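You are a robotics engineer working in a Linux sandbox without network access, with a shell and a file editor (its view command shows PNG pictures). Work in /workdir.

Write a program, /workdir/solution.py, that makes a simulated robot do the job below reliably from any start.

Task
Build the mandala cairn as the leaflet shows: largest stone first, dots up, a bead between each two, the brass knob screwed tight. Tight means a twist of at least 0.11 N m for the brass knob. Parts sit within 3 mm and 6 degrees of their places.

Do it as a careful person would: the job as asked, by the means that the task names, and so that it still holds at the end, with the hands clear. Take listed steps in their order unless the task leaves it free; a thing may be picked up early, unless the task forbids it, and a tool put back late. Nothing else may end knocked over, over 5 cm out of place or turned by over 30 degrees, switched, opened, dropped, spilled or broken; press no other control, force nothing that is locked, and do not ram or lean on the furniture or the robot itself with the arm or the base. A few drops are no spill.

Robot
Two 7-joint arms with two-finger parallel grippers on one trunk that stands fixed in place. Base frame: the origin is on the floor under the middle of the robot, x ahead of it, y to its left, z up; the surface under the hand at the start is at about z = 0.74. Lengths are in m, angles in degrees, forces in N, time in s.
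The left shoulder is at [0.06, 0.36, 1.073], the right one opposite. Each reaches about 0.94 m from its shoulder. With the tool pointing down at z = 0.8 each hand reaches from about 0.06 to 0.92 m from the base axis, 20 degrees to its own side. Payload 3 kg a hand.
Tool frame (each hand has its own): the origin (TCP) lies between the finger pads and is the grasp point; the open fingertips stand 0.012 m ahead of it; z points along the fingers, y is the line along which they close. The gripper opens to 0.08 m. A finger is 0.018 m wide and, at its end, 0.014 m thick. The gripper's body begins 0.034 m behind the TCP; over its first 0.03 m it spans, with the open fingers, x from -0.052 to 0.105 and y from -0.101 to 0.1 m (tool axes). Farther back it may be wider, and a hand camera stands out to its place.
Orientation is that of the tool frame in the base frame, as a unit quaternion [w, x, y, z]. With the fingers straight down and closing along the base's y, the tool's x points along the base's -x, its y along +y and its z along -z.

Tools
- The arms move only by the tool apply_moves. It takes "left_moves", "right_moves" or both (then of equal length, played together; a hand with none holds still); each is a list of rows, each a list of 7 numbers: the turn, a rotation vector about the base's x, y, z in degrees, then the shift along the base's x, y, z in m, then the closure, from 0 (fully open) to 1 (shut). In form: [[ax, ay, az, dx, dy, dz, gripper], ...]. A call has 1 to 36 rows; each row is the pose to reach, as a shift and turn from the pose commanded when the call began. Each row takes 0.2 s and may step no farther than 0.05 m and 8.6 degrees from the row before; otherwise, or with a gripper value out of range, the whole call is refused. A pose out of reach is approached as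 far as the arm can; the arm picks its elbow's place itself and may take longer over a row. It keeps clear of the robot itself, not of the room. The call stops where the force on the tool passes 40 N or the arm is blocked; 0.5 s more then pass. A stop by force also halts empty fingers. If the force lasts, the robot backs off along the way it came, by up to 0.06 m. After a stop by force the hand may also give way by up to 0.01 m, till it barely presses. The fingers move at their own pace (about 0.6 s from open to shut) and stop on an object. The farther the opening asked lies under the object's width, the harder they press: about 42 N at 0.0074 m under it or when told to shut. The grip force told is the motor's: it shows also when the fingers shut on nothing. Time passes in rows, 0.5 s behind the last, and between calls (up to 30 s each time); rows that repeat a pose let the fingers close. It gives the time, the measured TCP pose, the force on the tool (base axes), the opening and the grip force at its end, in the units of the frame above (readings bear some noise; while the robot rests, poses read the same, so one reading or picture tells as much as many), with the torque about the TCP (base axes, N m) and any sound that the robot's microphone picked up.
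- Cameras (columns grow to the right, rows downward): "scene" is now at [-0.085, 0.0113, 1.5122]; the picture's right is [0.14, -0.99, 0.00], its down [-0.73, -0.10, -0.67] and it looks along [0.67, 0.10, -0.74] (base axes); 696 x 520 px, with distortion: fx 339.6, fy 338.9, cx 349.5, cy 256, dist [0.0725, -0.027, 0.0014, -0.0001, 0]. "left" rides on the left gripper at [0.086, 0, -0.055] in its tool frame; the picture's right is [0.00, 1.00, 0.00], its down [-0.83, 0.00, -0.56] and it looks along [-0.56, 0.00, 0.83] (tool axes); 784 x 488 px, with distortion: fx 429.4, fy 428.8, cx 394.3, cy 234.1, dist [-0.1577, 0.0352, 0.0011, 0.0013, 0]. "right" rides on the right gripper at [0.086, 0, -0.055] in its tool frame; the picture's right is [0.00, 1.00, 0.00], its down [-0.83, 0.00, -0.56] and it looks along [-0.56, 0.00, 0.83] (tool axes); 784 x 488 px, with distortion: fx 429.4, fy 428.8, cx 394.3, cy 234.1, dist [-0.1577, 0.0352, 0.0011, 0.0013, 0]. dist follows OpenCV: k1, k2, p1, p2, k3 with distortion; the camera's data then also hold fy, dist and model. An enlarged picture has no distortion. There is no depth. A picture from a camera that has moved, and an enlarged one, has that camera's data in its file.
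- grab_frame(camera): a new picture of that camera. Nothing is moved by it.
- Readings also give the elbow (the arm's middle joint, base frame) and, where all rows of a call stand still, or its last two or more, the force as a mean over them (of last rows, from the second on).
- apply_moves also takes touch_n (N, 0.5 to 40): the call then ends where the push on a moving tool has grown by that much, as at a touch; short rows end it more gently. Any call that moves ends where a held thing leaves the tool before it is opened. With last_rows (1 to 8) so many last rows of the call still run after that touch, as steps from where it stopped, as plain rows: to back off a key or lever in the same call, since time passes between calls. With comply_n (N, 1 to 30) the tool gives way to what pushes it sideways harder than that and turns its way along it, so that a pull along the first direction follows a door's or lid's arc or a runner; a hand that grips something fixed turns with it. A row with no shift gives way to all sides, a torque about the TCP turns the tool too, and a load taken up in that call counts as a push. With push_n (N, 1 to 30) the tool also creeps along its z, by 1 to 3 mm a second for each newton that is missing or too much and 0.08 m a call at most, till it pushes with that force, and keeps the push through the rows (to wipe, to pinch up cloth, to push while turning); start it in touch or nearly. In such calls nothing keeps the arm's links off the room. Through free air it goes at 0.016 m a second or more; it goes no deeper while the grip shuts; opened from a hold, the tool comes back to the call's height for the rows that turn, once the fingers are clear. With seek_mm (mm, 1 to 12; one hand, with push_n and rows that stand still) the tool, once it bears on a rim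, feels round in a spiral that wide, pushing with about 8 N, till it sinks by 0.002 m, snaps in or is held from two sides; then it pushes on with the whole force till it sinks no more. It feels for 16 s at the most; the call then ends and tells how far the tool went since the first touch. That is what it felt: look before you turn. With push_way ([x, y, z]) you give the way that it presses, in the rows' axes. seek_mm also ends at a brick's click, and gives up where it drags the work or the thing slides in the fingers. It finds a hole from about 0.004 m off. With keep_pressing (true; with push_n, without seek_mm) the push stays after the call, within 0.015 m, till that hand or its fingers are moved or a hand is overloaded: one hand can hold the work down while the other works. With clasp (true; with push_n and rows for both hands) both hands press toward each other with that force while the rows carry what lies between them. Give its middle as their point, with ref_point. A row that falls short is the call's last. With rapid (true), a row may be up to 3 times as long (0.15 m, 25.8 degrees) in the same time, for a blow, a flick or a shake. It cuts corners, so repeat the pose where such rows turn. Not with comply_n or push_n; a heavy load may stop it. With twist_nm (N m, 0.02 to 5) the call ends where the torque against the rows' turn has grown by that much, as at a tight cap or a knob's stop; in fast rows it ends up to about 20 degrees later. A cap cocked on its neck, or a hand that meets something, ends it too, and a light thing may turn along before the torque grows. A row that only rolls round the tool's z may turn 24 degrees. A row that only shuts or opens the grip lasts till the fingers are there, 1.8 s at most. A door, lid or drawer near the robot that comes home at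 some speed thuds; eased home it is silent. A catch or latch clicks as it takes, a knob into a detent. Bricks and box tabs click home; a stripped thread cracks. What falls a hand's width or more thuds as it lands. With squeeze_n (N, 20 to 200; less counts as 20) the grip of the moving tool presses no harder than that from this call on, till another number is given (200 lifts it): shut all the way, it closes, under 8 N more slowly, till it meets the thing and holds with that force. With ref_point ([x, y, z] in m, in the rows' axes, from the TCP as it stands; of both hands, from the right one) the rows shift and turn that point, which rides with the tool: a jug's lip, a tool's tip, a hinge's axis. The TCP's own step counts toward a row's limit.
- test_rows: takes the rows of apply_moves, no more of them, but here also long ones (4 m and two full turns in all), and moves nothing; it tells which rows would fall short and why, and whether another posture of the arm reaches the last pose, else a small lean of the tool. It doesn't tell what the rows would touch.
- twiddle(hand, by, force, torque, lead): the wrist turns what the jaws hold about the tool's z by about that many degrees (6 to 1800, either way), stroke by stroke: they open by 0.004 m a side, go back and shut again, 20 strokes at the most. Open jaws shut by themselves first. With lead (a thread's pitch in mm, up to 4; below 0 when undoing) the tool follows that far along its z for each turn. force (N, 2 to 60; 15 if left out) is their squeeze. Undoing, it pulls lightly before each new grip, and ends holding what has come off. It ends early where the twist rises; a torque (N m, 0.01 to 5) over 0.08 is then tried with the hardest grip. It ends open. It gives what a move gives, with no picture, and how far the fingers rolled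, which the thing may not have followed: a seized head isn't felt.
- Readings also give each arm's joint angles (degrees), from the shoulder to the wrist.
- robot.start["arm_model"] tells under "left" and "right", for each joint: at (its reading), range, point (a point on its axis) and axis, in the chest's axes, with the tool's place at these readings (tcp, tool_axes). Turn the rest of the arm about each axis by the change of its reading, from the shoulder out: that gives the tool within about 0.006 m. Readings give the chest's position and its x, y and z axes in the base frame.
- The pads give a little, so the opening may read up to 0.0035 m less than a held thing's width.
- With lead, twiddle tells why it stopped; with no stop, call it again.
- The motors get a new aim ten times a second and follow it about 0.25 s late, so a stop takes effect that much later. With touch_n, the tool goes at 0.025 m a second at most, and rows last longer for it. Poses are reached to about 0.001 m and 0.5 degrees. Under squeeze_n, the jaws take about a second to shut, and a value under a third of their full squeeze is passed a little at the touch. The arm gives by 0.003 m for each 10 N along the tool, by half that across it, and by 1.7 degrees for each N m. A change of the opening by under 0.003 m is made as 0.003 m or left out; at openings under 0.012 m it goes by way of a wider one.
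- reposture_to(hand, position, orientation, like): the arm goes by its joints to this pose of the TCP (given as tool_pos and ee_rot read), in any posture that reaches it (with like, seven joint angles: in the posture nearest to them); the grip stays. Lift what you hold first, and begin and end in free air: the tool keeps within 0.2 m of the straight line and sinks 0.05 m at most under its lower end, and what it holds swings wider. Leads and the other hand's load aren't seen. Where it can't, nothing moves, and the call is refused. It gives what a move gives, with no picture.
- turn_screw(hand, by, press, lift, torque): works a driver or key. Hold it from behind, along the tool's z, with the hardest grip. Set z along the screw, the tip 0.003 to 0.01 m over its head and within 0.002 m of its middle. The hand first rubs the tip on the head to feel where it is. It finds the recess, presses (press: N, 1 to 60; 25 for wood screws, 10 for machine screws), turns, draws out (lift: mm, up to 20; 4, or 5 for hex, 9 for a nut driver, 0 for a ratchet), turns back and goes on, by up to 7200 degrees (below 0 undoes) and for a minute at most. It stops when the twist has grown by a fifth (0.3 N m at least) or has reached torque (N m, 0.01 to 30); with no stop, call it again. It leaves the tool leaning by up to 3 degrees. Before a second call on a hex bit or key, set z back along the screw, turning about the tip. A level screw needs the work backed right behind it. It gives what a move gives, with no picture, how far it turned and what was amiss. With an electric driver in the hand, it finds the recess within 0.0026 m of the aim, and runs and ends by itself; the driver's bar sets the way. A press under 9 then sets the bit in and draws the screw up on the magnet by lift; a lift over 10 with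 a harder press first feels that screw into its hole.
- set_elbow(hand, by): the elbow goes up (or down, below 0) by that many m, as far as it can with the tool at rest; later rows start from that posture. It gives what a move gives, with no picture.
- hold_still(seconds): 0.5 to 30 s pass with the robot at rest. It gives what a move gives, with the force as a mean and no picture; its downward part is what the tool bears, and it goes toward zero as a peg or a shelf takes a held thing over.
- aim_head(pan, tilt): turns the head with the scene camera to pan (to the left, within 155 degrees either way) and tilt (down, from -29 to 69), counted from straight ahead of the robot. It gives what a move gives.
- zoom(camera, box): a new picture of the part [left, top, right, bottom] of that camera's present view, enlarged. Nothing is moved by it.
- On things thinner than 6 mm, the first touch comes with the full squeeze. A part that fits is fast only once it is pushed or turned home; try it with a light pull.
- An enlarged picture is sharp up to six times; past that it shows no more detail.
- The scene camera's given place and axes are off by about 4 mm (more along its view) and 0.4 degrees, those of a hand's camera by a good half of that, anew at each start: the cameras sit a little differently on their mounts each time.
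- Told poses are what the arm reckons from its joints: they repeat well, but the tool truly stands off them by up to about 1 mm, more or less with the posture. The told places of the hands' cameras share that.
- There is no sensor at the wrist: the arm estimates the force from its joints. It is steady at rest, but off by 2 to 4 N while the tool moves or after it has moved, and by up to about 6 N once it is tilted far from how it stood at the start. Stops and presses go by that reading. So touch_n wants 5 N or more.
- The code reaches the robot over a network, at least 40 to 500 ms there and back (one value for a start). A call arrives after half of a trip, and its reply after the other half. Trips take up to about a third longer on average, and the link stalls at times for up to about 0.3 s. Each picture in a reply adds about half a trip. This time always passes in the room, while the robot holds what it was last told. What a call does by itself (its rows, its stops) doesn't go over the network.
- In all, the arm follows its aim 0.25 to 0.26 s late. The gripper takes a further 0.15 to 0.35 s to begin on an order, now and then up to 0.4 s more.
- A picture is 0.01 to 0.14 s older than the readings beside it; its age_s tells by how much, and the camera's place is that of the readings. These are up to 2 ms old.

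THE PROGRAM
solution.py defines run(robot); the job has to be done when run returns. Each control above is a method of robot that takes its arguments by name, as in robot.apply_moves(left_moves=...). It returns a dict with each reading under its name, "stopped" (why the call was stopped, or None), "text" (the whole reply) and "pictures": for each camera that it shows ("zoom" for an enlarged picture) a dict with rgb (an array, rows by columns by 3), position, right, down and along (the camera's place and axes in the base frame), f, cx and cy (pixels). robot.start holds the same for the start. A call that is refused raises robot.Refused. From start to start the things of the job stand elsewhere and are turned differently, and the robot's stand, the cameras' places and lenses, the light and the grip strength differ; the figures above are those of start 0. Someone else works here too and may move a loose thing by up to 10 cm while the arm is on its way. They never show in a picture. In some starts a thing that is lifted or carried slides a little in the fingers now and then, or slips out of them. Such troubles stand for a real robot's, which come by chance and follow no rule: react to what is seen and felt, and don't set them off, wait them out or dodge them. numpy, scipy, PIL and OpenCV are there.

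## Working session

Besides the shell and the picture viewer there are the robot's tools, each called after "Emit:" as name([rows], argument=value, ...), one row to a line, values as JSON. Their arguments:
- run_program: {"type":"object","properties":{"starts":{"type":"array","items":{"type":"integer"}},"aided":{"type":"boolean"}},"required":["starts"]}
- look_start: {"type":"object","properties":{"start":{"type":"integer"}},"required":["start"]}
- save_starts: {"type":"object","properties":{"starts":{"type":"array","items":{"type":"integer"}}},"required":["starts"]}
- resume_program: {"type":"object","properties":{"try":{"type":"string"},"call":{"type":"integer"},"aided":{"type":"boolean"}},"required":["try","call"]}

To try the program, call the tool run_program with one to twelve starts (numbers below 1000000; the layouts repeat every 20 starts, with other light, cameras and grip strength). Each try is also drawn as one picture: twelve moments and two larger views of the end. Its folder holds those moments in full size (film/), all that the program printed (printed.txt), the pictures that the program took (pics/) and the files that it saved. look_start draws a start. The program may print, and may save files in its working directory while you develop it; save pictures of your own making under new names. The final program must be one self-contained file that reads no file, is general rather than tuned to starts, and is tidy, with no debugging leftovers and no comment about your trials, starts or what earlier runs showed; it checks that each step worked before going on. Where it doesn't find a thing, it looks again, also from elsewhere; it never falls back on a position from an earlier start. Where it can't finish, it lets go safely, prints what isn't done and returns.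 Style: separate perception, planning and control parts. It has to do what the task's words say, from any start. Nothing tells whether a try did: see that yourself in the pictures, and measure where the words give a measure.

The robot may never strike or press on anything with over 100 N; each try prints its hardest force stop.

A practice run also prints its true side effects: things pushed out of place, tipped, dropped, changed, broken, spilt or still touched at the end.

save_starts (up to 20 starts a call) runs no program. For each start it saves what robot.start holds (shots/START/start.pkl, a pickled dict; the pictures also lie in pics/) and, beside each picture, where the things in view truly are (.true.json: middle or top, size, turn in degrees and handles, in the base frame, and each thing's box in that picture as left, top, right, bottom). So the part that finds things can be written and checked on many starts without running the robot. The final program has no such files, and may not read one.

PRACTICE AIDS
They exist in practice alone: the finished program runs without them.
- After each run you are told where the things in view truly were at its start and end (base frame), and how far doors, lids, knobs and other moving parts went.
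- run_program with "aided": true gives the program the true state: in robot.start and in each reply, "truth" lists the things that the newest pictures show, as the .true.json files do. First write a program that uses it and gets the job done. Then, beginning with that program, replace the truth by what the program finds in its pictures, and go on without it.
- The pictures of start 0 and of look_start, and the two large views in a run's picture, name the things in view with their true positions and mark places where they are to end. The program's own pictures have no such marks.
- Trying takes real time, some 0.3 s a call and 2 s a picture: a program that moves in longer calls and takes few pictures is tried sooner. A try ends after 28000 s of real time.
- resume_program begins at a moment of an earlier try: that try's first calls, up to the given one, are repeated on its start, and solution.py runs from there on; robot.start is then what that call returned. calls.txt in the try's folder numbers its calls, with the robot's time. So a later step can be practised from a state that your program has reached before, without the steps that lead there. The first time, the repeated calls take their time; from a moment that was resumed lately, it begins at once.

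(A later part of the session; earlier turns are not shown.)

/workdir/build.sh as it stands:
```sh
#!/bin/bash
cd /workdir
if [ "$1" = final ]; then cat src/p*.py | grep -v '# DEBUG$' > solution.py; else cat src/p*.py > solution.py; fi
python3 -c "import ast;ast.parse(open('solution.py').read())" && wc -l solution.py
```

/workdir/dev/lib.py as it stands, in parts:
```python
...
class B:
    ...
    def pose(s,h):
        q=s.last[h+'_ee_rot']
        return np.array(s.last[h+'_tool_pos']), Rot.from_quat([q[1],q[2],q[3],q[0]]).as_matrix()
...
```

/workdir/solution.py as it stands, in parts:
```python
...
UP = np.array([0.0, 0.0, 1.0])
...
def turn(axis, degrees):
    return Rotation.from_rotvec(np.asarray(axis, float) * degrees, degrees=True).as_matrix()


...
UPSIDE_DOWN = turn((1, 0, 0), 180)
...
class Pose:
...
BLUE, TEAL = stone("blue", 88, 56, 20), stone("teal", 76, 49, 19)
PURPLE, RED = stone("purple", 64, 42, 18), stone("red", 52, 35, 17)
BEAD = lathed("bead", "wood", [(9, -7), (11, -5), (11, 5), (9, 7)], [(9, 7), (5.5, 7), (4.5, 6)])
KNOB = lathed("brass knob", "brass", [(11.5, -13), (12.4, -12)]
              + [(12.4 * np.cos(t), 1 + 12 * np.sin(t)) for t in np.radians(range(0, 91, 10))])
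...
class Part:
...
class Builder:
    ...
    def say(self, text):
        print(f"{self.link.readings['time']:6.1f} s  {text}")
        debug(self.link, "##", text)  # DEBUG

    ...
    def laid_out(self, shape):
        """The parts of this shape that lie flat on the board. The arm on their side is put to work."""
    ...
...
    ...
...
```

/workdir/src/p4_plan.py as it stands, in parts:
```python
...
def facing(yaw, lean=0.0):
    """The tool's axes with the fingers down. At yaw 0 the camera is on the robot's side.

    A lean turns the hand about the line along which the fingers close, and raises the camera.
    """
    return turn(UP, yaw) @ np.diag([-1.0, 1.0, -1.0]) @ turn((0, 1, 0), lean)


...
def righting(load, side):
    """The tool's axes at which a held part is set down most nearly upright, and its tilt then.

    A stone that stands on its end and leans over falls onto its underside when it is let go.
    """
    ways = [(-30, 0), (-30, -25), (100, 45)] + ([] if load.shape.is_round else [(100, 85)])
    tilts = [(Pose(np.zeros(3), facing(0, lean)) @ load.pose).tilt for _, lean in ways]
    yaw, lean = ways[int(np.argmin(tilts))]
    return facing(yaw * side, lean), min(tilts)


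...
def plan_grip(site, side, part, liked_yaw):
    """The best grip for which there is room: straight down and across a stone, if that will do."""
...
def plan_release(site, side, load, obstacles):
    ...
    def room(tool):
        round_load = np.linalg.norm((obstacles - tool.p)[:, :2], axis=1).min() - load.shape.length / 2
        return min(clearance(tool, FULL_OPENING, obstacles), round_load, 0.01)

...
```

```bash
            raise Trouble(f"the fingers did not shut on the {shape.name} as they should")
        arm.rise(self.site)

    def pick_up(self, part, grip):
        """Take a part that lies flat on the board."""
        self.arm.set_opening(grip.opening)
        self.arm.move(aloft(self.site, grip.tool))
        self.arm.move(grip.tool.shifted(UP * LOOK_HEIGHT))
        seen = self.look_at(part)
        twist = 0 if part.shape.is_round else wrap(seen.pose.yaw - part.pose.yaw, 180)
        tool = turned_about(grip.tool, part.pose.p, twist).shifted(seen.pose.p - part.pose.p)
        if part.shape.is_round:
            seen = Part(part.shape, Pose(seen.pose.p, turn(UP, tool.yaw)))
        self.grasp(seen, replace(grip, tool=tool))

    def lay_right(self, part, grip):
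        """Take a part that lies awkwardly, and set it down in a free place more nearly upright."""
        self.say(f"the {part.shape.name} has to be laid right first")
        arm = self.arm
        self.grasp(part, grip)
        release = plan_release(self.site, arm.side, arm.load, self.site.obstacles(part))
        short = arm.come_down(self.site, release, 8)  # DEBUG
        debug(self.link, "release", np.round(release.p, 3), np.round(release.R[:, 2], 2), f"tilt {(release @ arm.load.pose).tilt:.0f} short {short:.4f}", arm.reading("joint angles"))  # DEBUG
        arm.come_down(self.site, release, 8) if False else None
        arm.let_go()
        arm.move(arm.tool.shifted(-0.05 * arm.tool.R[:, 2]), 0.015)
        arm.rise(self.site)

    def put_back(self):
        """Set a load down where it was picked up, and leave the hand open and aloft."""
        arm = self.arm
        try:
            if arm.load and np.linalg.norm(arm.tool.p - self.taken_at.p) > 0.01:
                arm.come_down(self.site, self.taken_at.shifted(-UP * 0.002), 6)
        except Slipped as trouble:
            self.say(trouble)
        arm.let_go()
        arm.rise(self.site)

    # ---------------------------------------------------------------- threading

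    def measure_load(self):
        """See how the part lies in the fingers. Returns the tool's pose at that look."""
        arm, shape = self.arm, self.arm.load.shape
        view = arm.look_closely(arm.tool.apply(arm.load.body()), 0.012)
        tool = tool_of(view)
        pose, support = find_held(view, tool, shape, tool @ arm.load.pose)
        arm.check_load()
        debug(self.link, f"held {shape.name} {np.round(tool.inverse().apply(pose.p) * 1000, 1)} at {np.round(pose.p, 4)} yaw {wrap(pose.yaw - tool.yaw, 180):.1f} abs {wrap(pose.yaw - self.site.foot.yaw, 180):.1f} tilt {pose.tilt:.1f} support {support:.2f} gap {arm.gap}")  # DEBUG
        if support < 0.45:
            raise Trouble(f"the {shape.name} does not show between the fingers")
        arm.load = Part(shape, tool.inverse() @ pose)
        return tool

    def over_rod(self, underside_z):
        return tool_for(self.site, self.arm.side, self.arm.load, underside_z)

    def line_up(self, doubtful):
        """Bring the part's hole just over the rod's tip. In doubt, the rod is measured anew."""
        arm = self.arm
        if not doubtful:
            arm.move(self.over_rod(self.site.tip[2] + 0.018))
            view = arm.look().without([arm.tool.apply(arm.load.body(1.2))])
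            doubtful = not refit_foot([view], self.site, 0.005)
            debug(self.link, "foot support", settle(FOOT, self.site.foot, [view.without(self.site.above(0))], 0.005)[1])  # DEBUG
        if doubtful:
            arm.rise(self.site)
            self.measure_rod()
            arm.move(self.over_rod(self.site.tip[2] + 0.018))
        for _ in range(3):
            tool = self.measure_load()
            if (tool @ arm.load.pose).tilt > 25:
                raise Trouble(f"the {arm.load.shape.name} hangs askew in the fingers")
            goal = self.over_rod(self.site.tip[2] + 0.003)
            arm.move(goal, 0.01, start=tool)
            if np.linalg.norm((goal.p - tool.p)[:2]) < 0.002 and angle_between(goal, tool) < 4:
                break

    def slide_on(self, underside_z):
        """Lower the part over the rod, giving way sideways, as far as the palm allows."""
        arm = self.arm
        for caught in range(4):
            self.line_up(doubtful=caught > 0)
            lowest = max(self.over_rod(underside_z).p[2], self.site.tip[2] - PALM + 0.003)
            arm.advance(at_height(arm.tool, lowest), 0.0035, touch_n=12, comply_n=3)
            debug(self.link, f"in {np.round(arm.tool.p, 4)} short {arm.tool.p[2] - lowest:.4f} F {arm.reading('wrist_force')}")  # DEBUG
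            if arm.tool.p[2] < lowest + 0.003:
                return
            self.say(f"the {arm.load.shape.name} caught on the rod")
        raise Trouble(f"the {arm.load.shape.name} does not go onto the rod")

    def thread(self, seat):
        """Thread a stone or a bead, turn it like the foot and let it slide to its seat."""
        arm, shape = self.arm, seat.shape
        self.slide_on(seat.pose.p[2] - shape.height / 2 + 0.001)
        tool = self.measure_load()
        held = tool @ arm.load.pose
        if np.linalg.norm((held.p - seat.pose.p)[:2]) > 0.004:
            raise Trouble(f"the {shape.name} is not round the rod")
        twist = turn_left(seat, held)
        if abs(twist) > 0.8:
            arm.advance(turned_about(tool, held.p, twist), start=tool)
        arm.let_go()

    def square_up(self, seat, pose):
        """Turn a threaded stone into line, if it has come to rest askew."""
        arm = self.arm
        for _ in range(3):
            if pose is None or abs(turn_left(seat, pose)) < 3:
                return
            self.say(f"the {seat.shape.name} sits askew")
            arm.set_opening(seat.shape.width + 0.012)
            if arm.come_down(self.site, plan_pinch(self.site, arm.side, seat), 8) < 0.004:
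                arm.shut(20)
            arm.let_go()
            pose = self.see_on_rod(seat)

    # ---------------------------------------------------------------- the knob

    def start_knob(self):
        """Set the knob on the rod's end and give it a first quarter turn under a light push."""
        arm = self.arm
        for caught in range(4):
            self.line_up(doubtful=caught > 0)
            arm.advance(at_height(arm.tool, self.over_rod(self.site.tip[2] - 0.009).p[2]),
                        0.0015, touch_n=7, comply_n=3)
            knob = arm.tool @ arm.load.pose
            debug(self.link, f"knob in {np.round(arm.tool.p, 4)} depth {self.site.tip[2] - knob.p[2] + KNOB.height / 2:.4f} F {arm.reading('wrist_force')}")  # DEBUG
            if knob.p[2] - KNOB.height / 2 < self.site.tip[2] - 0.0035:
                break
            self.say("the knob caught on the rod")
        else:
            raise Trouble("the knob does not go onto the rod")
        arm.stay(4, push_n=6)
        tool = arm.tool
        poses = [turned_about(tool, (tool @ arm.load.pose).p, by) for by in np.linspace(0, -90, 12)]
        arm.check_load(self.link.play({arm: poses}, push_n=6))
        arm.let_go(0.014)

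    def reach_round_knob(self, room):
        """Centre the open fingers on the knob, their tips this far over the top stone."""
        arm, stone_top = self.arm, self.site.seat(len(CAIRN) - 2).top
        goal = Pose(stone_top + UP * (FINGERTIP + room), facing(wrist_yaw(arm.tool.R, arm.side)))
        if np.linalg.norm((goal.p - arm.tool.p)[:2]) > 0.005:
            arm.move(aloft(self.site, goal))
        arm.move(goal, 0.015)

    def tighten_knob(self):
        """Run the knob down lightly, then twist it well past the torque that counts as tight."""
        arm = self.arm
        for _ in range(8):
            self.reach_round_knob(0.008)
            bears = arm.twist(720, 0.06)
            if bears:
                self.reach_round_knob(0.004)
                if arm.twist(60, 0.15) or arm.twist(30, 0.125):
                    arm.twist(30, 0.17)
                    return
        raise GiveUp("the knob does not get tight")

    # ---------------------------------------------------------------- the whole job

    def add_part(self):
        """Fetch the next part and put it on the rod, beginning anew whenever a step fails."""
        shape = CAIRN[self.site.threaded]
        for attempt in range(ATTEMPTS):
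            try:
                part, grip = self.choose(shape, attempt)
                if grip.lean or not self.site.on_board(part):
                    self.lay_right(part, grip)
                    continue
                self.measure_rod()
                self.pick_up(part, grip)
                if shape is KNOB:
                    self.start_knob()
                else:
                    self.thread(self.site.next_place())
            except Trouble as trouble:
                self.say(trouble)
                self.put_back()
                if not isinstance(trouble, Slipped):
                    continue
            pose = self.see_on_rod(self.site.next_place())
            if pose:
                self.square_up(self.site.next_place(), pose)
                self.site.threaded += 1
                self.say(f"the {shape.name} is on the rod")
                return
            self.say(f"the {shape.name} is not on the rod")
        raise GiveUp(f"the {shape.name} could not be put on the rod")

    def build(self):
        self.get_bearings()
        while self.site.threaded < len(CAIRN):
            self.add_part()
        self.tighten_knob()
        if not self.see_on_rod(self.site.seat(len(CAIRN) - 1)):
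            raise GiveUp("the knob resists turning, but it does not show down on the top stone")
        self.go_to_posts()
        self.say("the cairn is built and the knob is tight")

    def give_up(self, reason):
        left = [shape.name for shape in CAIRN[self.site.threaded if self.site else 0:]]
        self.say(f"giving up: {reason}. Not done: {', '.join([*left, 'screwing the knob down tight'])}")
        if self.site:
            self.put_back()
            self.go_to_posts()


def run(robot):
    builder = Builder(robot)
    try:
        builder.build()
    except (GiveUp, Trouble, robot.Refused) as reason:
        try:
            builder.give_up(reason)
        except (Trouble, robot.Refused) as trouble:
            builder.say(f"the hands could not be taken clear: {trouble}")
E
python3 - <<'E'
def sub(path, old, new, count=1):
    s=open(path).read(); assert old in s, (path, old[:60]); open(path,'w').write(s.replace(old,new,count))
f='/workdir/src/p6_build.py'
sub(f,'''        short = arm.come_down(self.site, release, 8)  # DEBUG
        debug(self.link, "release", np.round(release.p, 3), np.round(release.R[:, 2], 2), f"tilt {(release @ arm.load.pose).tilt:.0f} short {short:.4f}", arm.reading("joint angles"))  # DEBUG
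        arm.come_down(self.site, release, 8) if False else None
''','''        arm.come_down(self.site, release, 8)
        debug(self.link, "release", np.round(release.p, 3), np.round(release.R[:, 2], 2), f"tilt {(release @ arm.load.pose).tilt:.0f} short {arm.tool.p[2] - release.p[2]:.4f}", arm.reading("joint angles"))  # DEBUG
''')
f='/workdir/src/p0_head.py'
sub(f,'from dataclasses import dataclass, field','from dataclasses import dataclass, field, replace')
sub(f,'''    def stack(self):''','''    def next_place(self):
        """Where the next part stands once it is on the rod; the knob has yet to be screwed down."""
        if CAIRN[self.threaded] is KNOB:
            return Part(KNOB, Pose(self.tip + UP * (KNOB.height / 2 - KNOB_LEAD_IN)))
        return self.seat(self.threaded)

    def stack(self):''')
f='/workdir/src/p4_plan.py'
sub(f,'''def tool_for(site, side, shape, in_hand, underside_z):
    """The tool pose that holds the part level, in line with the rod and turned like the foot."""
    middle = np.append(site.tip[:2], underside_z + shape.height / 2)
    yaw = site.foot.yaw + HEAD_START.get(shape.colour, 0)
    choices = [Pose(middle, turn(UP, yaw + half_turn)) @ in_hand.inverse() for half_turn in (0, 180)]
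    return min(choices, key=lambda tool: abs(wrist_yaw(tool.R, side) + 90 * side))
''','''def tool_for(site, side, load, underside_z):
    """The tool pose that holds its load level, in line with the rod and turned like the foot."""
    middle = np.append(site.tip[:2], underside_z + load.shape.height / 2)
    yaw = site.foot.yaw + HEAD_START.get(load.shape.colour, 0)
    choices = [Pose(middle, turn(UP, yaw + half_turn)) @ load.pose.inverse() for half_turn in (0, 180)]
    return min(choices, key=lambda tool: abs(wrist_yaw(tool.R, side) + 90 * side))


def turn_wanted(seat, pose):
    """How far a part in this pose has yet to be turned about the rod."""
    if seat.shape.is_round:
        return 0.0
    return wrap(seat.pose.yaw + HEAD_START.get(seat.shape.colour, 0) - pose.yaw, 180)
''')
E
sed -i 's/turn_left/turn_wanted/' src/p6_build.py
cat >> dev/tools.py <<'E'
def hide_fingers(v,tool,gap): v.hidden=without_fingers(v,gap).hidden
def _hide(self,pts): self.hidden=self.without([pts]).hidden
View.hide=_hide
E
./build.sh
cat > dev/t26.py <<'E'
exec(open('/workdir/dev/t24.py').read().split("if __name__")[0])
for s in (1,2,3,4,7,8,9):
    d=fallen(s); site=Site(Pose(*d['foot']))
    views={side:vw(d['posts'][side][0],d['corr'][side]) for side in (LEFT,RIGHT)}
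    for side in views: note_side(views[side],site,side)
    truth={tuple(t['centre']):t for side in views for t in d['posts'][side][1] if 'cairn' not in t['name']}
    out=[]
    for sh in site.wanted():
        t0=time.time()
        seen=sorted([(r+side*(p.pose.p-site.base)[1],side,p) for side in views for r,p in find_suspects(views[side],site,side,sh)],key=lambda f:-f[0])
        T=[np.array(c) for c,t in truth.items() if shape_of(t) is sh]
        out.append(sh.colour+':'+','.join('%.2f/%.0f'%(r,min([np.linalg.norm(p.pose.p-c) for c in T]+[.999])*1e3) for r,side,p in seen))
    print(s,' '.join(out))
    for c in d['close']:
        t=c['truth']; sh=shape_of(t)
        if t['tilt']<3 and abs(t['centre'][2]-sh.height/2-0.749)<0.003: continue
        vs=[vw(p,d['corr'][c['side']]).without(site.above(c['rough'][2])) for p in c['pics']]
        pose=find_fallen(vs,sh,Pose(c['rough'],turn(UP,t['yaw']+8)))
        if pose is None: continue
        part=Part(sh,pose); t0=time.time(); g=plan_grip(site,c['side'],part,-60*c['side']); dt=time.time()-t0
        if g is None: print('    ',sh.name,np.round(pose.p-site.base,3),'no grip'); continue
        load=Part(sh,g.tool.inverse()@pose); rel=plan_release(site,c['side'],load,site.obstacles(part))
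        print('    ',sh.name,np.round(pose.p-site.base,3),'tilt %.0f yaw %.0f lean %d room %.3f'%(pose.tilt,wrist_yaw(g.tool.R,c['side']),g.lean,clearance(g.tool,g.opening,site.obstacles(part))),'->',np.round(rel.p-site.base,3),'tilt %.0f %.1fs'%((rel@load.pose).tilt,dt))
E
python3 dev/t26.py
```

```text
1450 solution.py
1 blue:1.16/1,0.55/439 wood:1.37/0,1.36/1,0.99/1,0.99/0 teal:1.18/1 purple:1.07/1 red:1.30/1,0.74/320 brass:1.34/0
     purple stone [-0.107  0.065  0.01 ] tilt 179 yaw 19 lean -25 room 0.024 -> [-0.125  0.33   0.055] tilt 71 0.0s
     bead [-0.034  0.01   0.035] tilt 1 yaw 15 lean -40 room 0.005 -> [-0.125  0.33   0.018] tilt 15 0.0s
     teal stone [-0.072 -0.239  0.01 ] tilt 178 yaw -55 lean -25 room 0.048 -> [-0.125 -0.05   0.055] tilt 70 0.0s
     red stone [-0.044 -0.312  0.009] tilt 178 yaw 125 lean 0 room 0.025 -> [-0.125 -0.33   0.055] tilt 94 0.0s
2 blue:1.15/2,1.05/149 wood:0.97/3,0.96/3 teal:0.63/15 purple:1.33/1 red:1.02/3,0.62/285 brass:1.36/3,1.17/4,0.96/42,0.76/45
     purple stone [-0.081  0.328  0.009] tilt 179 yaw -128 lean -25 room 0.146 -> [-0.125  0.33   0.055] tilt 69 0.0s
     teal stone [-0.064 -0.066  0.023] tilt 23 yaw 66 lean -25 room -0.001 -> [-0.125 -0.05   0.021] tilt 15 0.0s
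     brass knob [ 0.031 -0.015  0.041] tilt 0 yaw 150 lean -40 room 0.009 -> [-0.125 -0.05   0.018] tilt 15 0.0s
3 blue:1.19/2 wood:1.39/2,1.30/2,0.96/1,0.91/2 teal:1.15/0 purple:1.29/1 red:0.91/2 brass:0.83/2
     purple stone [0.008 0.294 0.009] tilt 178 yaw -119 lean -25 room 0.090 -> [-0.125  0.33   0.055] tilt 70 0.0s
     bead [-0.008  0.033  0.036] tilt 1 yaw -75 lean -40 room 0.010 -> [-0.125  0.05   0.018] tilt 16 0.0s
     teal stone [-0.096 -0.253  0.01 ] tilt 179 yaw -18 lean -25 room 0.140 -> [-0.125 -0.05   0.055] tilt 70 0.0s
     brass knob [-0.021 -0.242  0.012] tilt 88 yaw -30 lean 0 room 0.012 -> [-0.125 -0.05   0.018] tilt 51 0.0s
4 blue:1.15/2 wood:0.94/3,0.91/2,0.82/3 teal:0.55/23 purple:1.23/2 red:1.25/2 brass:0.91/11
     red stone [-0.051 -0.304  0.009] tilt 178 yaw 151 lean -25 room 0.137 -> [-0.125 -0.05   0.055] tilt 69 0.0s
     brass knob [ 0.04  -0.434  0.005] tilt 1 yaw 60 lean 0 room 0.078 -> [-0.125 -0.05   0.014] tilt 1 0.0s
7 blue:1.16/2,1.12/168,0.90/268 wood:1.36/3,1.12/2,0.96/1,0.88/3,0.69/46,0.42/47 teal:1.19/2 purple:1.24/3 red:1.18/1 brass:
     purple stone [0.005 0.241 0.009] tilt 177 yaw -122 lean -25 room 0.011 -> [-0.125  0.33   0.055] tilt 70 0.0s
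     bead [0.031 0.013 0.035] tilt 1 yaw -135 lean -40 room 0.003 -> [-0.125  0.05   0.018] tilt 15 0.0s
     red stone [-0.092 -0.201  0.008] tilt 178 yaw -59 lean -25 room 0.028 -> [-0.125 -0.05   0.055] tilt 70 0.0s
8 blue:1.16/1 wood:1.35/0,0.93/2,0.89/1,0.65/45 teal:1.24/1 purple: red:1.25/2 brass:1.01/5
     purple stone [ 0.133  0.58  -0.001] tilt 2 yaw -63 lean 0 room 0.253 -> [-0.125  0.05   0.015] tilt 2 0.0s
     bead [0.033 0.028 0.036] tilt 1 yaw -105 lean -40 room 0.009 -> [-0.125  0.05   0.018] tilt 16 0.0s
     red stone [-0.091 -0.252  0.01 ] tilt 178 yaw -63 lean -25 room 0.064 -> [-0.125 -0.05   0.055] tilt 70 0.0s
     brass knob [-0.095 -0.354  0.012] tilt 93 yaw -15 lean 0 room 0.007 -> [-0.125 -0.05   0.018] tilt 70 0.0s
9 blue:1.15/0,1.07/146 wood:0.96/1,0.96/2,0.85/1 teal:1.23/3 purple:1.24/0 red:1.14/2,0.58/373 brass:0.82/2,0.73/2
     purple stone [-0.012  0.247  0.009] tilt 178 yaw -109 lean -25 room 0.013 -> [-0.125  0.33   0.055] tilt 70 0.0s
     bead [0.036 0.166 0.009] tilt 3 yaw -90 lean 0 room 0.008 -> [-0.125  0.05   0.014] tilt 3 0.0s
```

```bash
cd /workdir && python3 - <<'E'
def sub(path, old, new, count=1):
    s=open(path).read(); assert old in s, (path, old[:60]); open(path,'w').write(s.replace(old,new,count))
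f='/workdir/src/p4_plan.py'
sub(f,'''    A stone that stands on its end and leans over falls onto its underside when it is let go.
    """
    ways = [(-30, 0), (-30, -25), (100, 45)] + ([] if load.shape.is_round else [(100, 85)])
    tilts = [(Pose(np.zeros(3), facing(0, lean)) @ load.pose).tilt for _, lean in ways]
    yaw, lean = ways[int(np.argmin(tilts))]
    return facing(yaw * side, lean), min(tilts)
''','''    A stone that is stood on its end must lean well over, so that it settles on its underside.
    """
    ways = [(-30, 0), (-30, -25), (100, 45)] + ([] if load.shape.is_round else [(100, 85)])
    tilts = [(Pose(np.zeros(3), facing(0, lean)) @ load.pose).tilt for _, lean in ways]
    best = int(np.argmin(tilts)) if load.shape.is_round or min(tilts) < 77 else 0
    return facing(ways[best][0] * side, ways[best][1]), tilts[best]
''')
sub(f,'round_load, 0.01)','round_load, 0.005)')
E
cat > dev/flip.py <<'E'


class Test(Builder):
    def get_bearings(self):
        super().get_bearings()
        self.rng = np.random.default_rng(int(abs(self.site.foot.p[0] * 1e5)))
        self.turned = set()
        for shape in (KNOB, [RED, PURPLE, TEAL, BLUE][int(round(self.site.foot.p[0] * 20 + self.site.foot.p[1] * 20)) % 4]):
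            try:
                part = next(self.laid_out(shape))
                fake = Part(shape, Pose(part.pose.p, part.pose.R @ UPSIDE_DOWN))
                self.lay_right(fake, plan_grip(self.site, self.arm.side, fake, -60 * self.arm.side))
            except Trouble as t:
                self.say(t)
                self.put_back()
        self.say("PREPARED")

    def thread(self, seat):
        if seat.shape is not BEAD and self.rng.random() < 0.6:
            by = self.rng.choice([-9, -6, 6, 9])
            self.say(f"MISTURN {by}")
            seat = Part(seat.shape, Pose(seat.pose.p, turn(UP, by) @ seat.pose.R))
        super().thread(seat)


Builder = Test
E
./build.sh; cat dev/flip.py >> solution.py
```

```text
1450 solution.py
```

Emit:
run_program(starts=[0,1,2,16], aided=true)

```text
start 0: the program ran to its end; ended at 966 s after 538 calls; force stops 1, the hardest at 40 N; side effects: none; picture: runs/019_start0/film.png
truly, at the start (base frame, m): drilled blue stone middle [0.544, 0.307, 0.759], turned 136.0 degrees; wooden bead middle [0.653, 0.299, 0.756], turned -90.0 degrees; drilled teal stone middle [0.643, -0.171, 0.758], turned 10.0 degrees; wooden bead middle [0.633, -0.079, 0.756], turned -136.0 degrees; drilled purple stone middle [0.643, 0.389, 0.758], turned 5.0 degrees; wooden bead middle [0.543, 0.389, 0.756], turned -90.0 degrees; drilled red stone middle [0.553, -0.081, 0.757], turned -10.0 degrees; brass knob middle [0.543, -0.171, 0.762], turned -90.0 degrees; cairn foot middle [0.613, 0.109, 0.827], turned -90.0 degrees; cairn work board middle [0.593, 0.109, 0.744], turned -90.0 degrees
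truly, at the end (base frame, m): drilled blue stone middle [0.614, 0.081, 0.787], turned 87.0 degrees; wooden bead middle [0.614, 0.081, 0.837], turned -118.0 degrees; drilled teal stone middle [0.613, 0.08, 0.82], turned -85.0 degrees; wooden bead middle [0.613, 0.081, 0.869], turned -102.0 degrees; drilled purple stone middle [0.614, 0.081, 0.853], turned -85.0 degrees; drilled red stone middle [0.614, 0.081, 0.884], turned 96.0 degrees; brass knob middle [0.495, 0.033, 0.762], turned -60.0 degrees; cairn work board middle [0.593, 0.109, 0.744], turned -90.0 degrees; cairn foot middle [0.614, 0.081, 0.827], turned -91.0 degrees
  14.6 s  the brass knob has to be laid right first
  48.1 s  the teal stone has to be laid right first
  75.7 s  PREPARED
  99.7 s  the blue stone slipped out of the fingers
 105.1 s  the blue stone is not on the rod
 135.6 s  MISTURN -9
 150.7 s  the blue stone sits askew
 165.9 s  the blue stone is on the rod
 197.7 s  the bead caught on the rod
 215.5 s  the bead is on the rod
 218.9 s  no teal stone is to be seen where a hand can take it
 227.8 s  the teal stone has to be laid right first
 280.9 s  MISTURN 6
 296.1 s  the teal stone sits askew
 310.5 s  the teal stone is on the rod
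 346.4 s  the bead is on the rod
 383.1 s  the purple stone is on the rod
 417.0 s  the bead is on the rod
 439.5 s  MISTURN 9
 454.5 s  the red stone sits askew
 469.0 s  the red stone sits askew
 484.1 s  the red stone is on the rod
 497.5 s  the brass knob is no longer where it lay
 509.0 s  the brass knob has to be laid right first
 535.9 s  the brass knob slipped out of the fingers
 546.9 s  the brass knob is not on the rod
 555.5 s  the brass knob has to be laid right first
 589.6 s  the brass knob has to be laid right first
 609.0 s  the brass knob slipped out of the fingers
 613.9 s  the brass knob is not on the rod
 622.9 s  the brass knob has to be laid right first
 659.4 s  the brass knob has to be laid right first
 695.3 s  the brass knob has to be laid right first
 731.0 s  the brass knob has to be laid right first
 748.1 s  the brass knob slipped out of the fingers
 754.2 s  the brass knob is not on the rod
 827.7 s  the brass knob has to be laid right first
 885.5 s  the brass knob slipped out of the fingers
 890.5 s  the brass knob is not on the rod
 898.4 s  the brass knob has to be laid right first
 936.6 s  the brass knob has to be laid right first
 961.6 s  giving up: the brass knob could not be put on the rod. Not done: brass knob, screwing the knob down tight

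start 1: the program ran to its end; ended at 846 s after 336 calls; force stops 0; side effects: none; picture: runs/019_start1/film.png
truly, at the start (base frame, m): drilled blue stone middle [0.553, 0.199, 0.759], turned -15.0 degrees; wooden bead middle [0.641, 0.184, 0.756], turned -80.0 degrees; drilled teal stone middle [0.643, -0.271, 0.758], turned 10.0 degrees; wooden bead middle [0.641, -0.166, 0.756], turned -141.0 degrees; drilled purple stone middle [0.627, 0.286, 0.758], turned 80.0 degrees; wooden bead middle [0.543, 0.289, 0.756], turned -90.0 degrees; drilled red stone middle [0.553, -0.181, 0.757], turned -10.0 degrees; brass knob middle [0.543, -0.271, 0.762], turned -90.0 degrees; cairn foot middle [0.613, 0.009, 0.827], turned -90.0 degrees; cairn work board middle [0.593, 0.009, 0.744], turned -90.0 degrees; cairn leaflet middle [0.874, -0.027, 0.873], turned -87.0 degrees
truly, at the end (base frame, m): drilled blue stone middle [0.614, 0.008, 0.787], turned -93.0 degrees; wooden bead middle [0.614, 0.009, 0.869], turned -111.0 degrees; drilled teal stone middle [0.614, 0.01, 0.82], turned 89.0 degrees; wooden bead middle [0.614, 0.009, 0.837], turned -110.0 degrees; drilled purple stone middle [0.614, 0.009, 0.853], turned 91.0 degrees; drilled red stone middle [0.614, 0.009, 0.884], turned 92.0 degrees; brass knob middle [0.614, 0.009, 0.905], turned 3.0 degrees; cairn foot middle [0.614, 0.009, 0.827], turned -90.0 degrees; cairn work board middle [0.593, 0.009, 0.744], turned -90.0 degrees
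  13.8 s  the brass knob has to be laid right first
  46.5 s  the red stone has to be laid right first
  73.2 s  PREPARED
  96.9 s  MISTURN -9
 112.2 s  the blue stone sits askew
 126.7 s  the blue stone is on the rod
 162.2 s  the bead is on the rod
 183.6 s  MISTURN -6
 198.2 s  the teal stone sits askew
 211.8 s  the teal stone is on the rod
 215.1 s  the foot is not where it was
 248.3 s  the bead is on the rod
 282.8 s  the purple stone is on the rod
 315.2 s  the bead is on the rod
 327.8 s  the red stone shows no dots
 339.0 s  the red stone has to be laid right first
 412.4 s  the red stone is on the rod
 425.0 s  the brass knob is no longer where it lay
 435.6 s  the brass knob has to be laid right first
 514.1 s  the brass knob is on the rod
 845.9 s  the cairn is built and the knob is tight

start 2: the program ran to its end; ended at 824 s after 408 calls; force stops 0; side effects: none; picture: runs/019_start2/film.png
truly, at the start (base frame, m): drilled blue stone middle [0.503, 0.199, 0.759], turned -15.0 degrees; wooden bead middle [0.622, 0.185, 0.756], turned 180.0 degrees; drilled teal stone middle [0.593, -0.271, 0.758], turned 10.0 degrees; wooden bead middle [0.603, -0.181, 0.756], turned -90.0 degrees; drilled purple stone middle [0.593, 0.289, 0.758], turned 5.0 degrees; wooden bead middle [0.493, 0.289, 0.756], turned -90.0 degrees; drilled red stone middle [0.516, -0.162, 0.757], turned -63.0 degrees; brass knob middle [0.493, -0.271, 0.762], turned -90.0 degrees; cairn foot middle [0.563, 0.009, 0.827], turned -90.0 degrees; cairn work board middle [0.543, 0.009, 0.744], turned -90.0 degrees
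truly, at the end (base frame, m): drilled blue stone middle [0.564, -0.006, 0.787], turned -90.0 degrees; wooden bead middle [0.564, -0.005, 0.869], turned 149.0 degrees; drilled teal stone middle [0.565, -0.005, 0.82], turned -88.0 degrees; wooden bead middle [0.565, -0.005, 0.837], turned -57.0 degrees; drilled purple stone middle [0.564, -0.005, 0.853], turned -86.0 degrees; drilled red stone middle [0.564, -0.005, 0.884], turned -66.0 degrees; brass knob middle [0.564, -0.005, 0.905], turned -39.0 degrees; cairn work board middle [0.543, 0.009, 0.744], turned -90.0 degrees; cairn foot middle [0.564, -0.005, 0.827], turned -91.0 degrees
  13.5 s  the brass knob has to be laid right first
  25.0 s  the brass knob slipped out of the fingers
  29.9 s  the blue stone has to be laid right first
  41.7 s  the blue stone slipped out of the fingers
  43.5 s  PREPARED
  63.3 s  MISTURN 9
  78.0 s  the blue stone sits askew
  92.7 s  the blue stone is on the rod
 128.1 s  the bead is on the rod
 144.6 s  the fingers met something over the teal stone
 170.4 s  the fingers met something over the teal stone
 196.3 s  the fingers met something over the teal stone
 222.7 s  the fingers met something over the teal stone
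 237.1 s  the teal stone has to be laid right first
 244.8 s  the fingers met something over the teal stone
 270.5 s  the fingers met something over the teal stone
 296.4 s  the fingers met something over the teal stone
 341.4 s  the teal stone is on the rod
 373.6 s  the bead is on the rod
 408.6 s  the purple stone is on the rod
 441.0 s  the bead is on the rod
 461.1 s  MISTURN -9
 473.8 s  the red stone sits askew
 487.1 s  the red stone sits askew
 500.3 s  the red stone sits askew
 516.1 s  the red stone is on the rod
 519.4 s  no brass knob is to be seen where a hand can take it
 525.4 s  the brass knob has to be laid right first
 604.9 s  the brass knob is on the rod
 823.8 s  the cairn is built and the knob is tight

start 16: the program ran to its end; ended at 276 s after 201 calls; force stops 0; side effects: none; picture: runs/019_start16/film.png
truly, at the start (base frame, m): drilled blue stone middle [0.403, 0.199, 0.759], turned -15.0 degrees; wooden bead middle [0.493, 0.214, 0.756], turned 153.0 degrees; drilled teal stone middle [0.493, -0.271, 0.758], turned 10.0 degrees; wooden bead middle [0.503, -0.181, 0.756], turned -90.0 degrees; drilled purple stone middle [0.508, 0.302, 0.758], turned -162.0 degrees; wooden bead middle [0.393, 0.289, 0.756], turned -90.0 degrees; drilled red stone middle [0.403, -0.181, 0.757], turned -10.0 degrees; brass knob middle [0.398, -0.291, 0.762], turned 12.0 degrees; cairn leaflet middle [0.728, -0.04, 0.873], turned -93.0 degrees; cairn foot middle [0.463, 0.009, 0.827], turned -90.0 degrees; cairn work board middle [0.443, 0.009, 0.744], turned -90.0 degrees
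truly, at the end (base frame, m): drilled blue stone middle [0.463, 0.01, 0.787], turned -89.0 degrees; wooden bead middle [0.493, 0.214, 0.756], turned 153.0 degrees; drilled teal stone middle [0.464, 0.009, 0.82], turned 91.0 degrees; wooden bead middle [0.464, 0.01, 0.837], turned -60.0 degrees; drilled purple stone middle [0.331, 0.347, 0.758], turned -87.0 degrees; drilled red stone middle [0.403, -0.181, 0.757], turned -10.0 degrees; brass knob middle [0.398, -0.291, 0.762], turned 12.0 degrees; cairn foot middle [0.463, 0.009, 0.827], turned -90.0 degrees; cairn work board middle [0.443, 0.009, 0.744], turned -90.0 degrees
  13.8 s  the brass knob has to be laid right first
  18.2 s  the right hand did not get to [ 0.398 -0.291  0.973]: stopped in row 12 (right hand): the arm was blocked (forearm on something outside); the commanded pose is now the measured one
  22.8 s  the purple stone has to be laid right first
  57.6 s  PREPARED
  93.8 s  the blue stone is on the rod
 126.4 s  the bead is on the rod
 159.7 s  the teal stone is on the rod
 191.7 s  the bead is on the rod
 205.4 s  the left hand did not get to [0.331 0.347 0.81 ]: None
 214.7 s  the left hand did not get to [0.269 0.29  0.956]: None
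 220.3 s  the left hand did not get to [0.269 0.29  0.956]: None
 226.1 s  the left hand did not get to [0.269 0.29  0.956]: None
 231.8 s  the left hand did not get to [0.269 0.29  0.956]: None
 237.5 s  the left hand did not get to [0.268 0.29  0.956]: None
 243.3 s  the left hand did not get to [0.269 0.29  0.956]: None
 249.1 s  the left hand did not get to [0.269 0.29  0.956]: None
 254.7 s  the left hand did not get to [0.269 0.29  0.956]: None
 260.4 s  the left hand did not get to [0.269 0.29  0.956]: None
 266.1 s  the left hand did not get to [0.269 0.29  0.956]: None
 271.8 s  the left hand did not get to [0.269 0.29  0.956]: None
 273.2 s  giving up: the purple stone could not be put on the rod. Not done: purple stone, bead, red stone, brass knob, screwing the knob down tight
```

```bash
cd /workdir && ./build.sh; grep -v "rod \[\|held \|foot support\|twiddle" runs/019_start0/debug.txt | cut -c1-210 | sed 's/array//g; s/np.float64//g' | head -90
```

```text
1450 solution.py
  11.0 foot [0.6127 0.1095 0.7635] 90.9 close 90.2
  14.6 ## the brass knob has to be laid right first
  38.0 release [0.488 0.06  0.767] [ 0.12  0.7  -0.71] tilt 110 short 0.0007 [37.5, 36.9, 5.5, 117.4, 115.0, 25.7, 31.7]
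  48.1 ## the teal stone has to be laid right first
  70.2 release [ 0.488 -0.01   0.804] [ 0.17  0.98 -0.09] tilt 70 short 0.0006 [19.6, 37.9, 2.6, 131.5, 120.4, 78.2, 8.1]
  75.7 ## PREPARED
  82.0 take blue stone [0.543 0.307 0.759] 136 with left yaw -44 lean 0 opening 0.080 width 0.056 room 0.038
  99.7 ## the blue stone slipped out of the fingers
 105.1 seated blue stone [ 0. -0.  0.] yaw -13.0 support 0.22
 105.1 ## the blue stone is not on the rod
 108.6 suspects [((1.09), 'left', ([0.548, 0.311, 0.758])), ((1.03), 'left', ([0.609, 0.168, 0.787]))]
 114.3 examined [0.548 0.311 0.758] (([0.5471, 0.3112, 0.7592]), 2, 137)
 114.3 take blue stone [0.547 0.311 0.759] 137 with left yaw -43 lean 0 opening 0.080 width 0.056 room 0.037
 135.6 ## MISTURN -9
 144.1 in [0.6123 0.1087 0.875 ] short 0.0000 F [0.2, -2.3, -0.4]
 150.7 seated blue stone [ 0.  -0.5 -2.7] yaw -9.7 support 0.91
 150.7 ## the blue stone sits askew
 165.9 seated blue stone [-1.  -1.5  2.8] yaw 9.8 support 0.33
 165.9 ## the blue stone is on the rod
 169.5 take bead [0.542 0.39  0.756] 0 with left yaw -60 lean 0 opening 0.046 width 0.022 room 0.024
 197.7 in [0.6123 0.0938 0.9043] short 0.0294 F [-0.9, -0.1, 0.1]
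 197.7 ## the bead caught on the rod
 210.2 in [0.6122 0.0947 0.875 ] short -0.0001 F [-0.3, -1.0, 0.9]
 215.5 seated bead [-0.2  1.2  1.5] yaw -0.0 support 0.84
 215.5 ## the bead is on the rod
 218.9 ## no teal stone is to be seen where a hand can take it
 221.6 suspects [((0.84), 'left', ([0.425, 0.093, 0.759])), ((0.72), 'right', ([0.431, 0.082, 0.759]))]
 227.8 examined [0.425 0.093 0.759] (([0.4284, 0.0878, 0.7551]), 10, 129)
 227.8 take teal stone [0.428 0.088 0.755] 129 with left yaw -51 lean 0 opening 0.074 width 0.050 room 0.028
 227.8 ## the teal stone has to be laid right first
 246.6 release [0.487 0.145 0.768] [ 0.  0. -1.] tilt 10 short 0.0013 [10.3, 26.0, 13.1, 138.9, -20.1, 16.8, 11.3]
 254.2 suspects [((0.97), 'left', ([0.488, 0.146, 0.758]))]
 260.4 examined [0.488 0.146 0.758] (([0.488 , 0.1466, 0.7577]), 1, 151)
 260.4 take teal stone [0.488 0.147 0.759] 151 with left yaw -29 lean 0 opening 0.073 width 0.049 room 0.015
 280.9 ## MISTURN 6
 289.7 in [0.6117 0.0942 0.8752] short 0.0003 F [0.3, -0.5, -1.2]
 296.1 seated teal stone [-0.1  0.1 -1.9] yaw 6.7 support 0.85
 296.1 ## the teal stone sits askew
 310.5 seated teal stone [-0.  -1.2 -2. ] yaw -11.4 support 0.48
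 310.5 ## the teal stone is on the rod
 314.0 take bead [0.652 0.3   0.756] 0 with left yaw -60 lean 0 opening 0.046 width 0.022 room 0.044
 341.4 in [0.6134 0.0818 0.8761] short 0.0006 F [-0.2, -1.8, 1.2]
 346.4 seated bead [0.1 1.2 0. ] yaw 0.0 support 0.92
 346.4 ## the bead is on the rod
 349.9 take purple stone [0.642 0.39  0.758] 6 with left yaw 6 lean 0 opening 0.066 width 0.042 room 0.108
 378.0 in [0.6137 0.0794 0.8755] short 0.0001 F [-0.9, -0.6, 0.4]
 383.1 seated purple stone [-0.  -0.  -1.8] yaw 1.9 support 0.93
 383.1 ## the purple stone is on the rod
 386.5 take bead [ 0.633 -0.08   0.756] 0 with right yaw 60 lean 0 opening 0.046 width 0.022 room 0.016
 412.1 in [0.6132 0.0803 0.8808] short 0.0004 F [-2.1, -1.2, 0.5]
 417.0 seated bead [ 0.1 -0.7  0.4] yaw -0.0 support 0.89
 417.0 ## the bead is on the rod
 420.5 take red stone [ 0.553 -0.082  0.758] -8 with right yaw -8 lean 0 opening 0.059 width 0.035 room 0.024
 439.5 ## MISTURN 9
 448.1 in [0.6142 0.0814 0.8926] short -0.0010 F [-4.2, 0.9, 1.4]
 454.5 seated red stone [ 0.6  0.5 -0.9] yaw 11.3 support 0.92
 454.5 ## the red stone sits askew
 469.0 seated red stone [ 0.1  0.8 -0.9] yaw 13.6 support 0.93
 469.0 ## the red stone sits askew
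 484.1 seated red stone [ 0.6  0.6 -0.7] yaw 4.4 support 0.90
 484.1 ## the red stone is on the rod
 487.6 take brass knob [0.485 0.069 0.762] -0 with right yaw 45 lean 0 opening 0.049 width 0.025 room 0.022
 497.5 ## the brass knob is no longer where it lay
 504.1 suspects [((0.43), 'left', ([0.483, 0.063, 0.763])), ((0.92), 'right', ([0.485, 0.068, 0.762]))]
 509.0 examined [0.485 0.068 0.762] (([0.4839, 0.0625, 0.7625]), 90, -14)
 509.0 take brass knob [0.484 0.062 0.763] -14 with right yaw 75 lean -25 opening 0.049 width 0.025 room 0.012
 509.0 ## the brass knob has to be laid right first
 535.9 ## the brass knob slipped out of the fingers
 546.9 seated brass knob [-0.3  1.  -3. ] yaw 0.0 support 0.31
 546.9 ## the brass knob is not on the rod
 550.4 suspects [((0.51), 'left', ([0.498, 0.053, 0.763])), ((0.97), 'right', ([0.5  , 0.051, 0.762]))]
 555.5 examined [0.5   0.051 0.762] (([0.5004, 0.0521, 0.7631]), 89, -14)
 555.5 take brass knob [0.5   0.052 0.763] -14 with right yaw 50 lean 0 opening 0.053 width 0.029 room 0.014
 555.5 ## the brass knob has to be laid right first
 576.7 release [0.489 0.031 0.767] [ 0.37  0.21 -0.91] tilt 66 short 0.0042 [58.4, 38.3, -23.4, 125.6, -54.3, -10.6, 68.5]
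 584.5 suspects [((0.71), 'right', ([0.49 , 0.031, 0.762]))]
 589.6 examined [0.49  0.031 0.762] (([0.4912, 0.0319, 0.7624]), 89, 88)
 589.6 take brass knob [0.491 0.032 0.762] 88 with right yaw 145 lean 0 opening 0.054 width 0.030 room 0.009
 589.6 ## the brass knob has to be laid right first
 605.1 heard: thud
 609.0 ## the brass knob slipped out of the fingers
 613.9 seated brass knob [-0.3  1.  -3.2] yaw 0.0 support 0.29
 613.9 ## the brass knob is not on the rod
 617.4 suspects [((0.64), 'left', ([0.41 , 0.133, 0.762]))]
 622.9 examined [0.41  0.133 0.762] (([0.411 , 0.1253, 0.7539]), 87, 33)
 622.9 take brass knob [0.411 0.125 0.754] 33 with left yaw -60 lean 0 opening 0.049 width 0.025 room 0.067
 622.9 ## the brass knob has to be laid right first
 644.8 release [0.489 0.131 0.767] [ 0.37 -0.21 -0.91] tilt 62 short 0.0057 [26.0, 30.0, 1.9, 149.0, 0.2, -24.2, -2.8]
 653.8 suspects [((0.63), 'left', ([0.491, 0.121, 0.762]))]
 659.4 examined [0.491 0.121 0.762] (([0.4919, 0.1201, 0.7624]), 88, 51)
```

```bash
cd /workdir && ls runs/019_start16/film | head -20; sed -n '1,400p' runs/019_start16/calls.txt | awk 'NR>=11 && NR<=16' | cut -c1-260; grep -n "left the tool\|blocked\|force" runs/019_start2/calls.txt runs/019_start0/calls.txt | cut -c1-250 | head -20; grep -v "rod \[\|held \|foot support\|twiddle" runs/019_start2/debug.txt | cut -c1-190 | sed 's/array//g; s/np.float64//g' | sed -n '2,36p'
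```

```text
00_0s.png
01_20s.png
02_42s.png
03_62s.png
04_81s.png
05_105s.png
06_125s.png
07_149s.png
08_176s.png
09_211s.png
10_248s.png
11_276s.png
11 13.9 s grab_frame
12 18.2 s apply_moves
13 20.0 s apply_moves
14 22.8 s apply_moves
15 22.8 s grab_frame
16 27.9 s apply_moves
  13.5 ## the brass knob has to be laid right first
  23.3 heard: thud
  25.0 ## the brass knob slipped out of the fingers
  29.9 ## the blue stone has to be laid right first
  40.1 heard: thud
  41.7 ## the blue stone slipped out of the fingers
  43.5 ## PREPARED
  45.8 take blue stone [0.468 0.122 0.759] 158 with left yaw -22 lean 0 opening 0.080 width 0.056 room 0.061
  63.3 ## MISTURN 9
  71.7 in [0.5633 0.0085 0.8759] short 0.0006 F [0.0, -0.1, 1.7]
  73.5 heard: thud
  78.0 seated blue stone [ 0.1  0.5 -2.6] yaw 8.8 support 0.91
  78.0 ## the blue stone sits askew
  92.7 seated blue stone [-1.7 -1.8  3.4] yaw 17.8 support 0.46
  92.7 ## the blue stone is on the rod
  96.0 take bead [0.491 0.289 0.756] 0 with left yaw -60 lean 0 opening 0.046 width 0.022 room 0.024
 123.2 in [ 0.5644 -0.0063  0.875 ] short -0.0000 F [-0.1, -0.5, 1.6]
 128.1 seated bead [0.1 1.3 0.3] yaw -0.0 support 0.86
 128.1 ## the bead is on the rod
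 131.4 take teal stone [ 0.592 -0.272  0.758] 10 with right yaw 10 lean 0 opening 0.073 width 0.049 room 0.025
 144.6 ## the fingers met something over the teal stone
 150.0 suspects [((1.07), 'right', ([ 0.592, -0.271,  0.758]))]
 154.8 examined [ 0.592 -0.271  0.758] (([ 0.5945, -0.2719,  0.7559]), 1, 10)
 154.8 take teal stone [ 0.595 -0.272  0.759] 10 with right yaw 10 lean 0 opening 0.073 width 0.049 room 0.027
 170.4 ## the fingers met something over the teal stone
 175.7 suspects [((1.1), 'right', ([ 0.592, -0.272,  0.758]))]
 180.5 examined [ 0.592 -0.272  0.758] (([ 0.5943, -0.2701,  0.7546]), 1, 11)
 180.5 take teal stone [ 0.594 -0.27   0.759] 11 with right yaw 11 lean 0 opening 0.073 width 0.049 room 0.024
 196.3 ## the fingers met something over the teal stone
 202.1 suspects [((1.07), 'right', ([ 0.592, -0.271,  0.759]))]
 206.8 examined [ 0.592 -0.271  0.759] (([ 0.593 , -0.2712,  0.7575]), 3, 10)
 206.8 take teal stone [ 0.593 -0.271  0.759] 10 with right yaw 190 lean 0 opening 0.073 width 0.049 room 0.025
 222.7 ## the fingers met something over the teal stone
 232.5 suspects [((1.06), 'right', ([ 0.592, -0.272,  0.759]))]
 237.1 examined [ 0.592 -0.272  0.759] (([ 0.5947, -0.2701,  0.7538]), 1, 10)
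```

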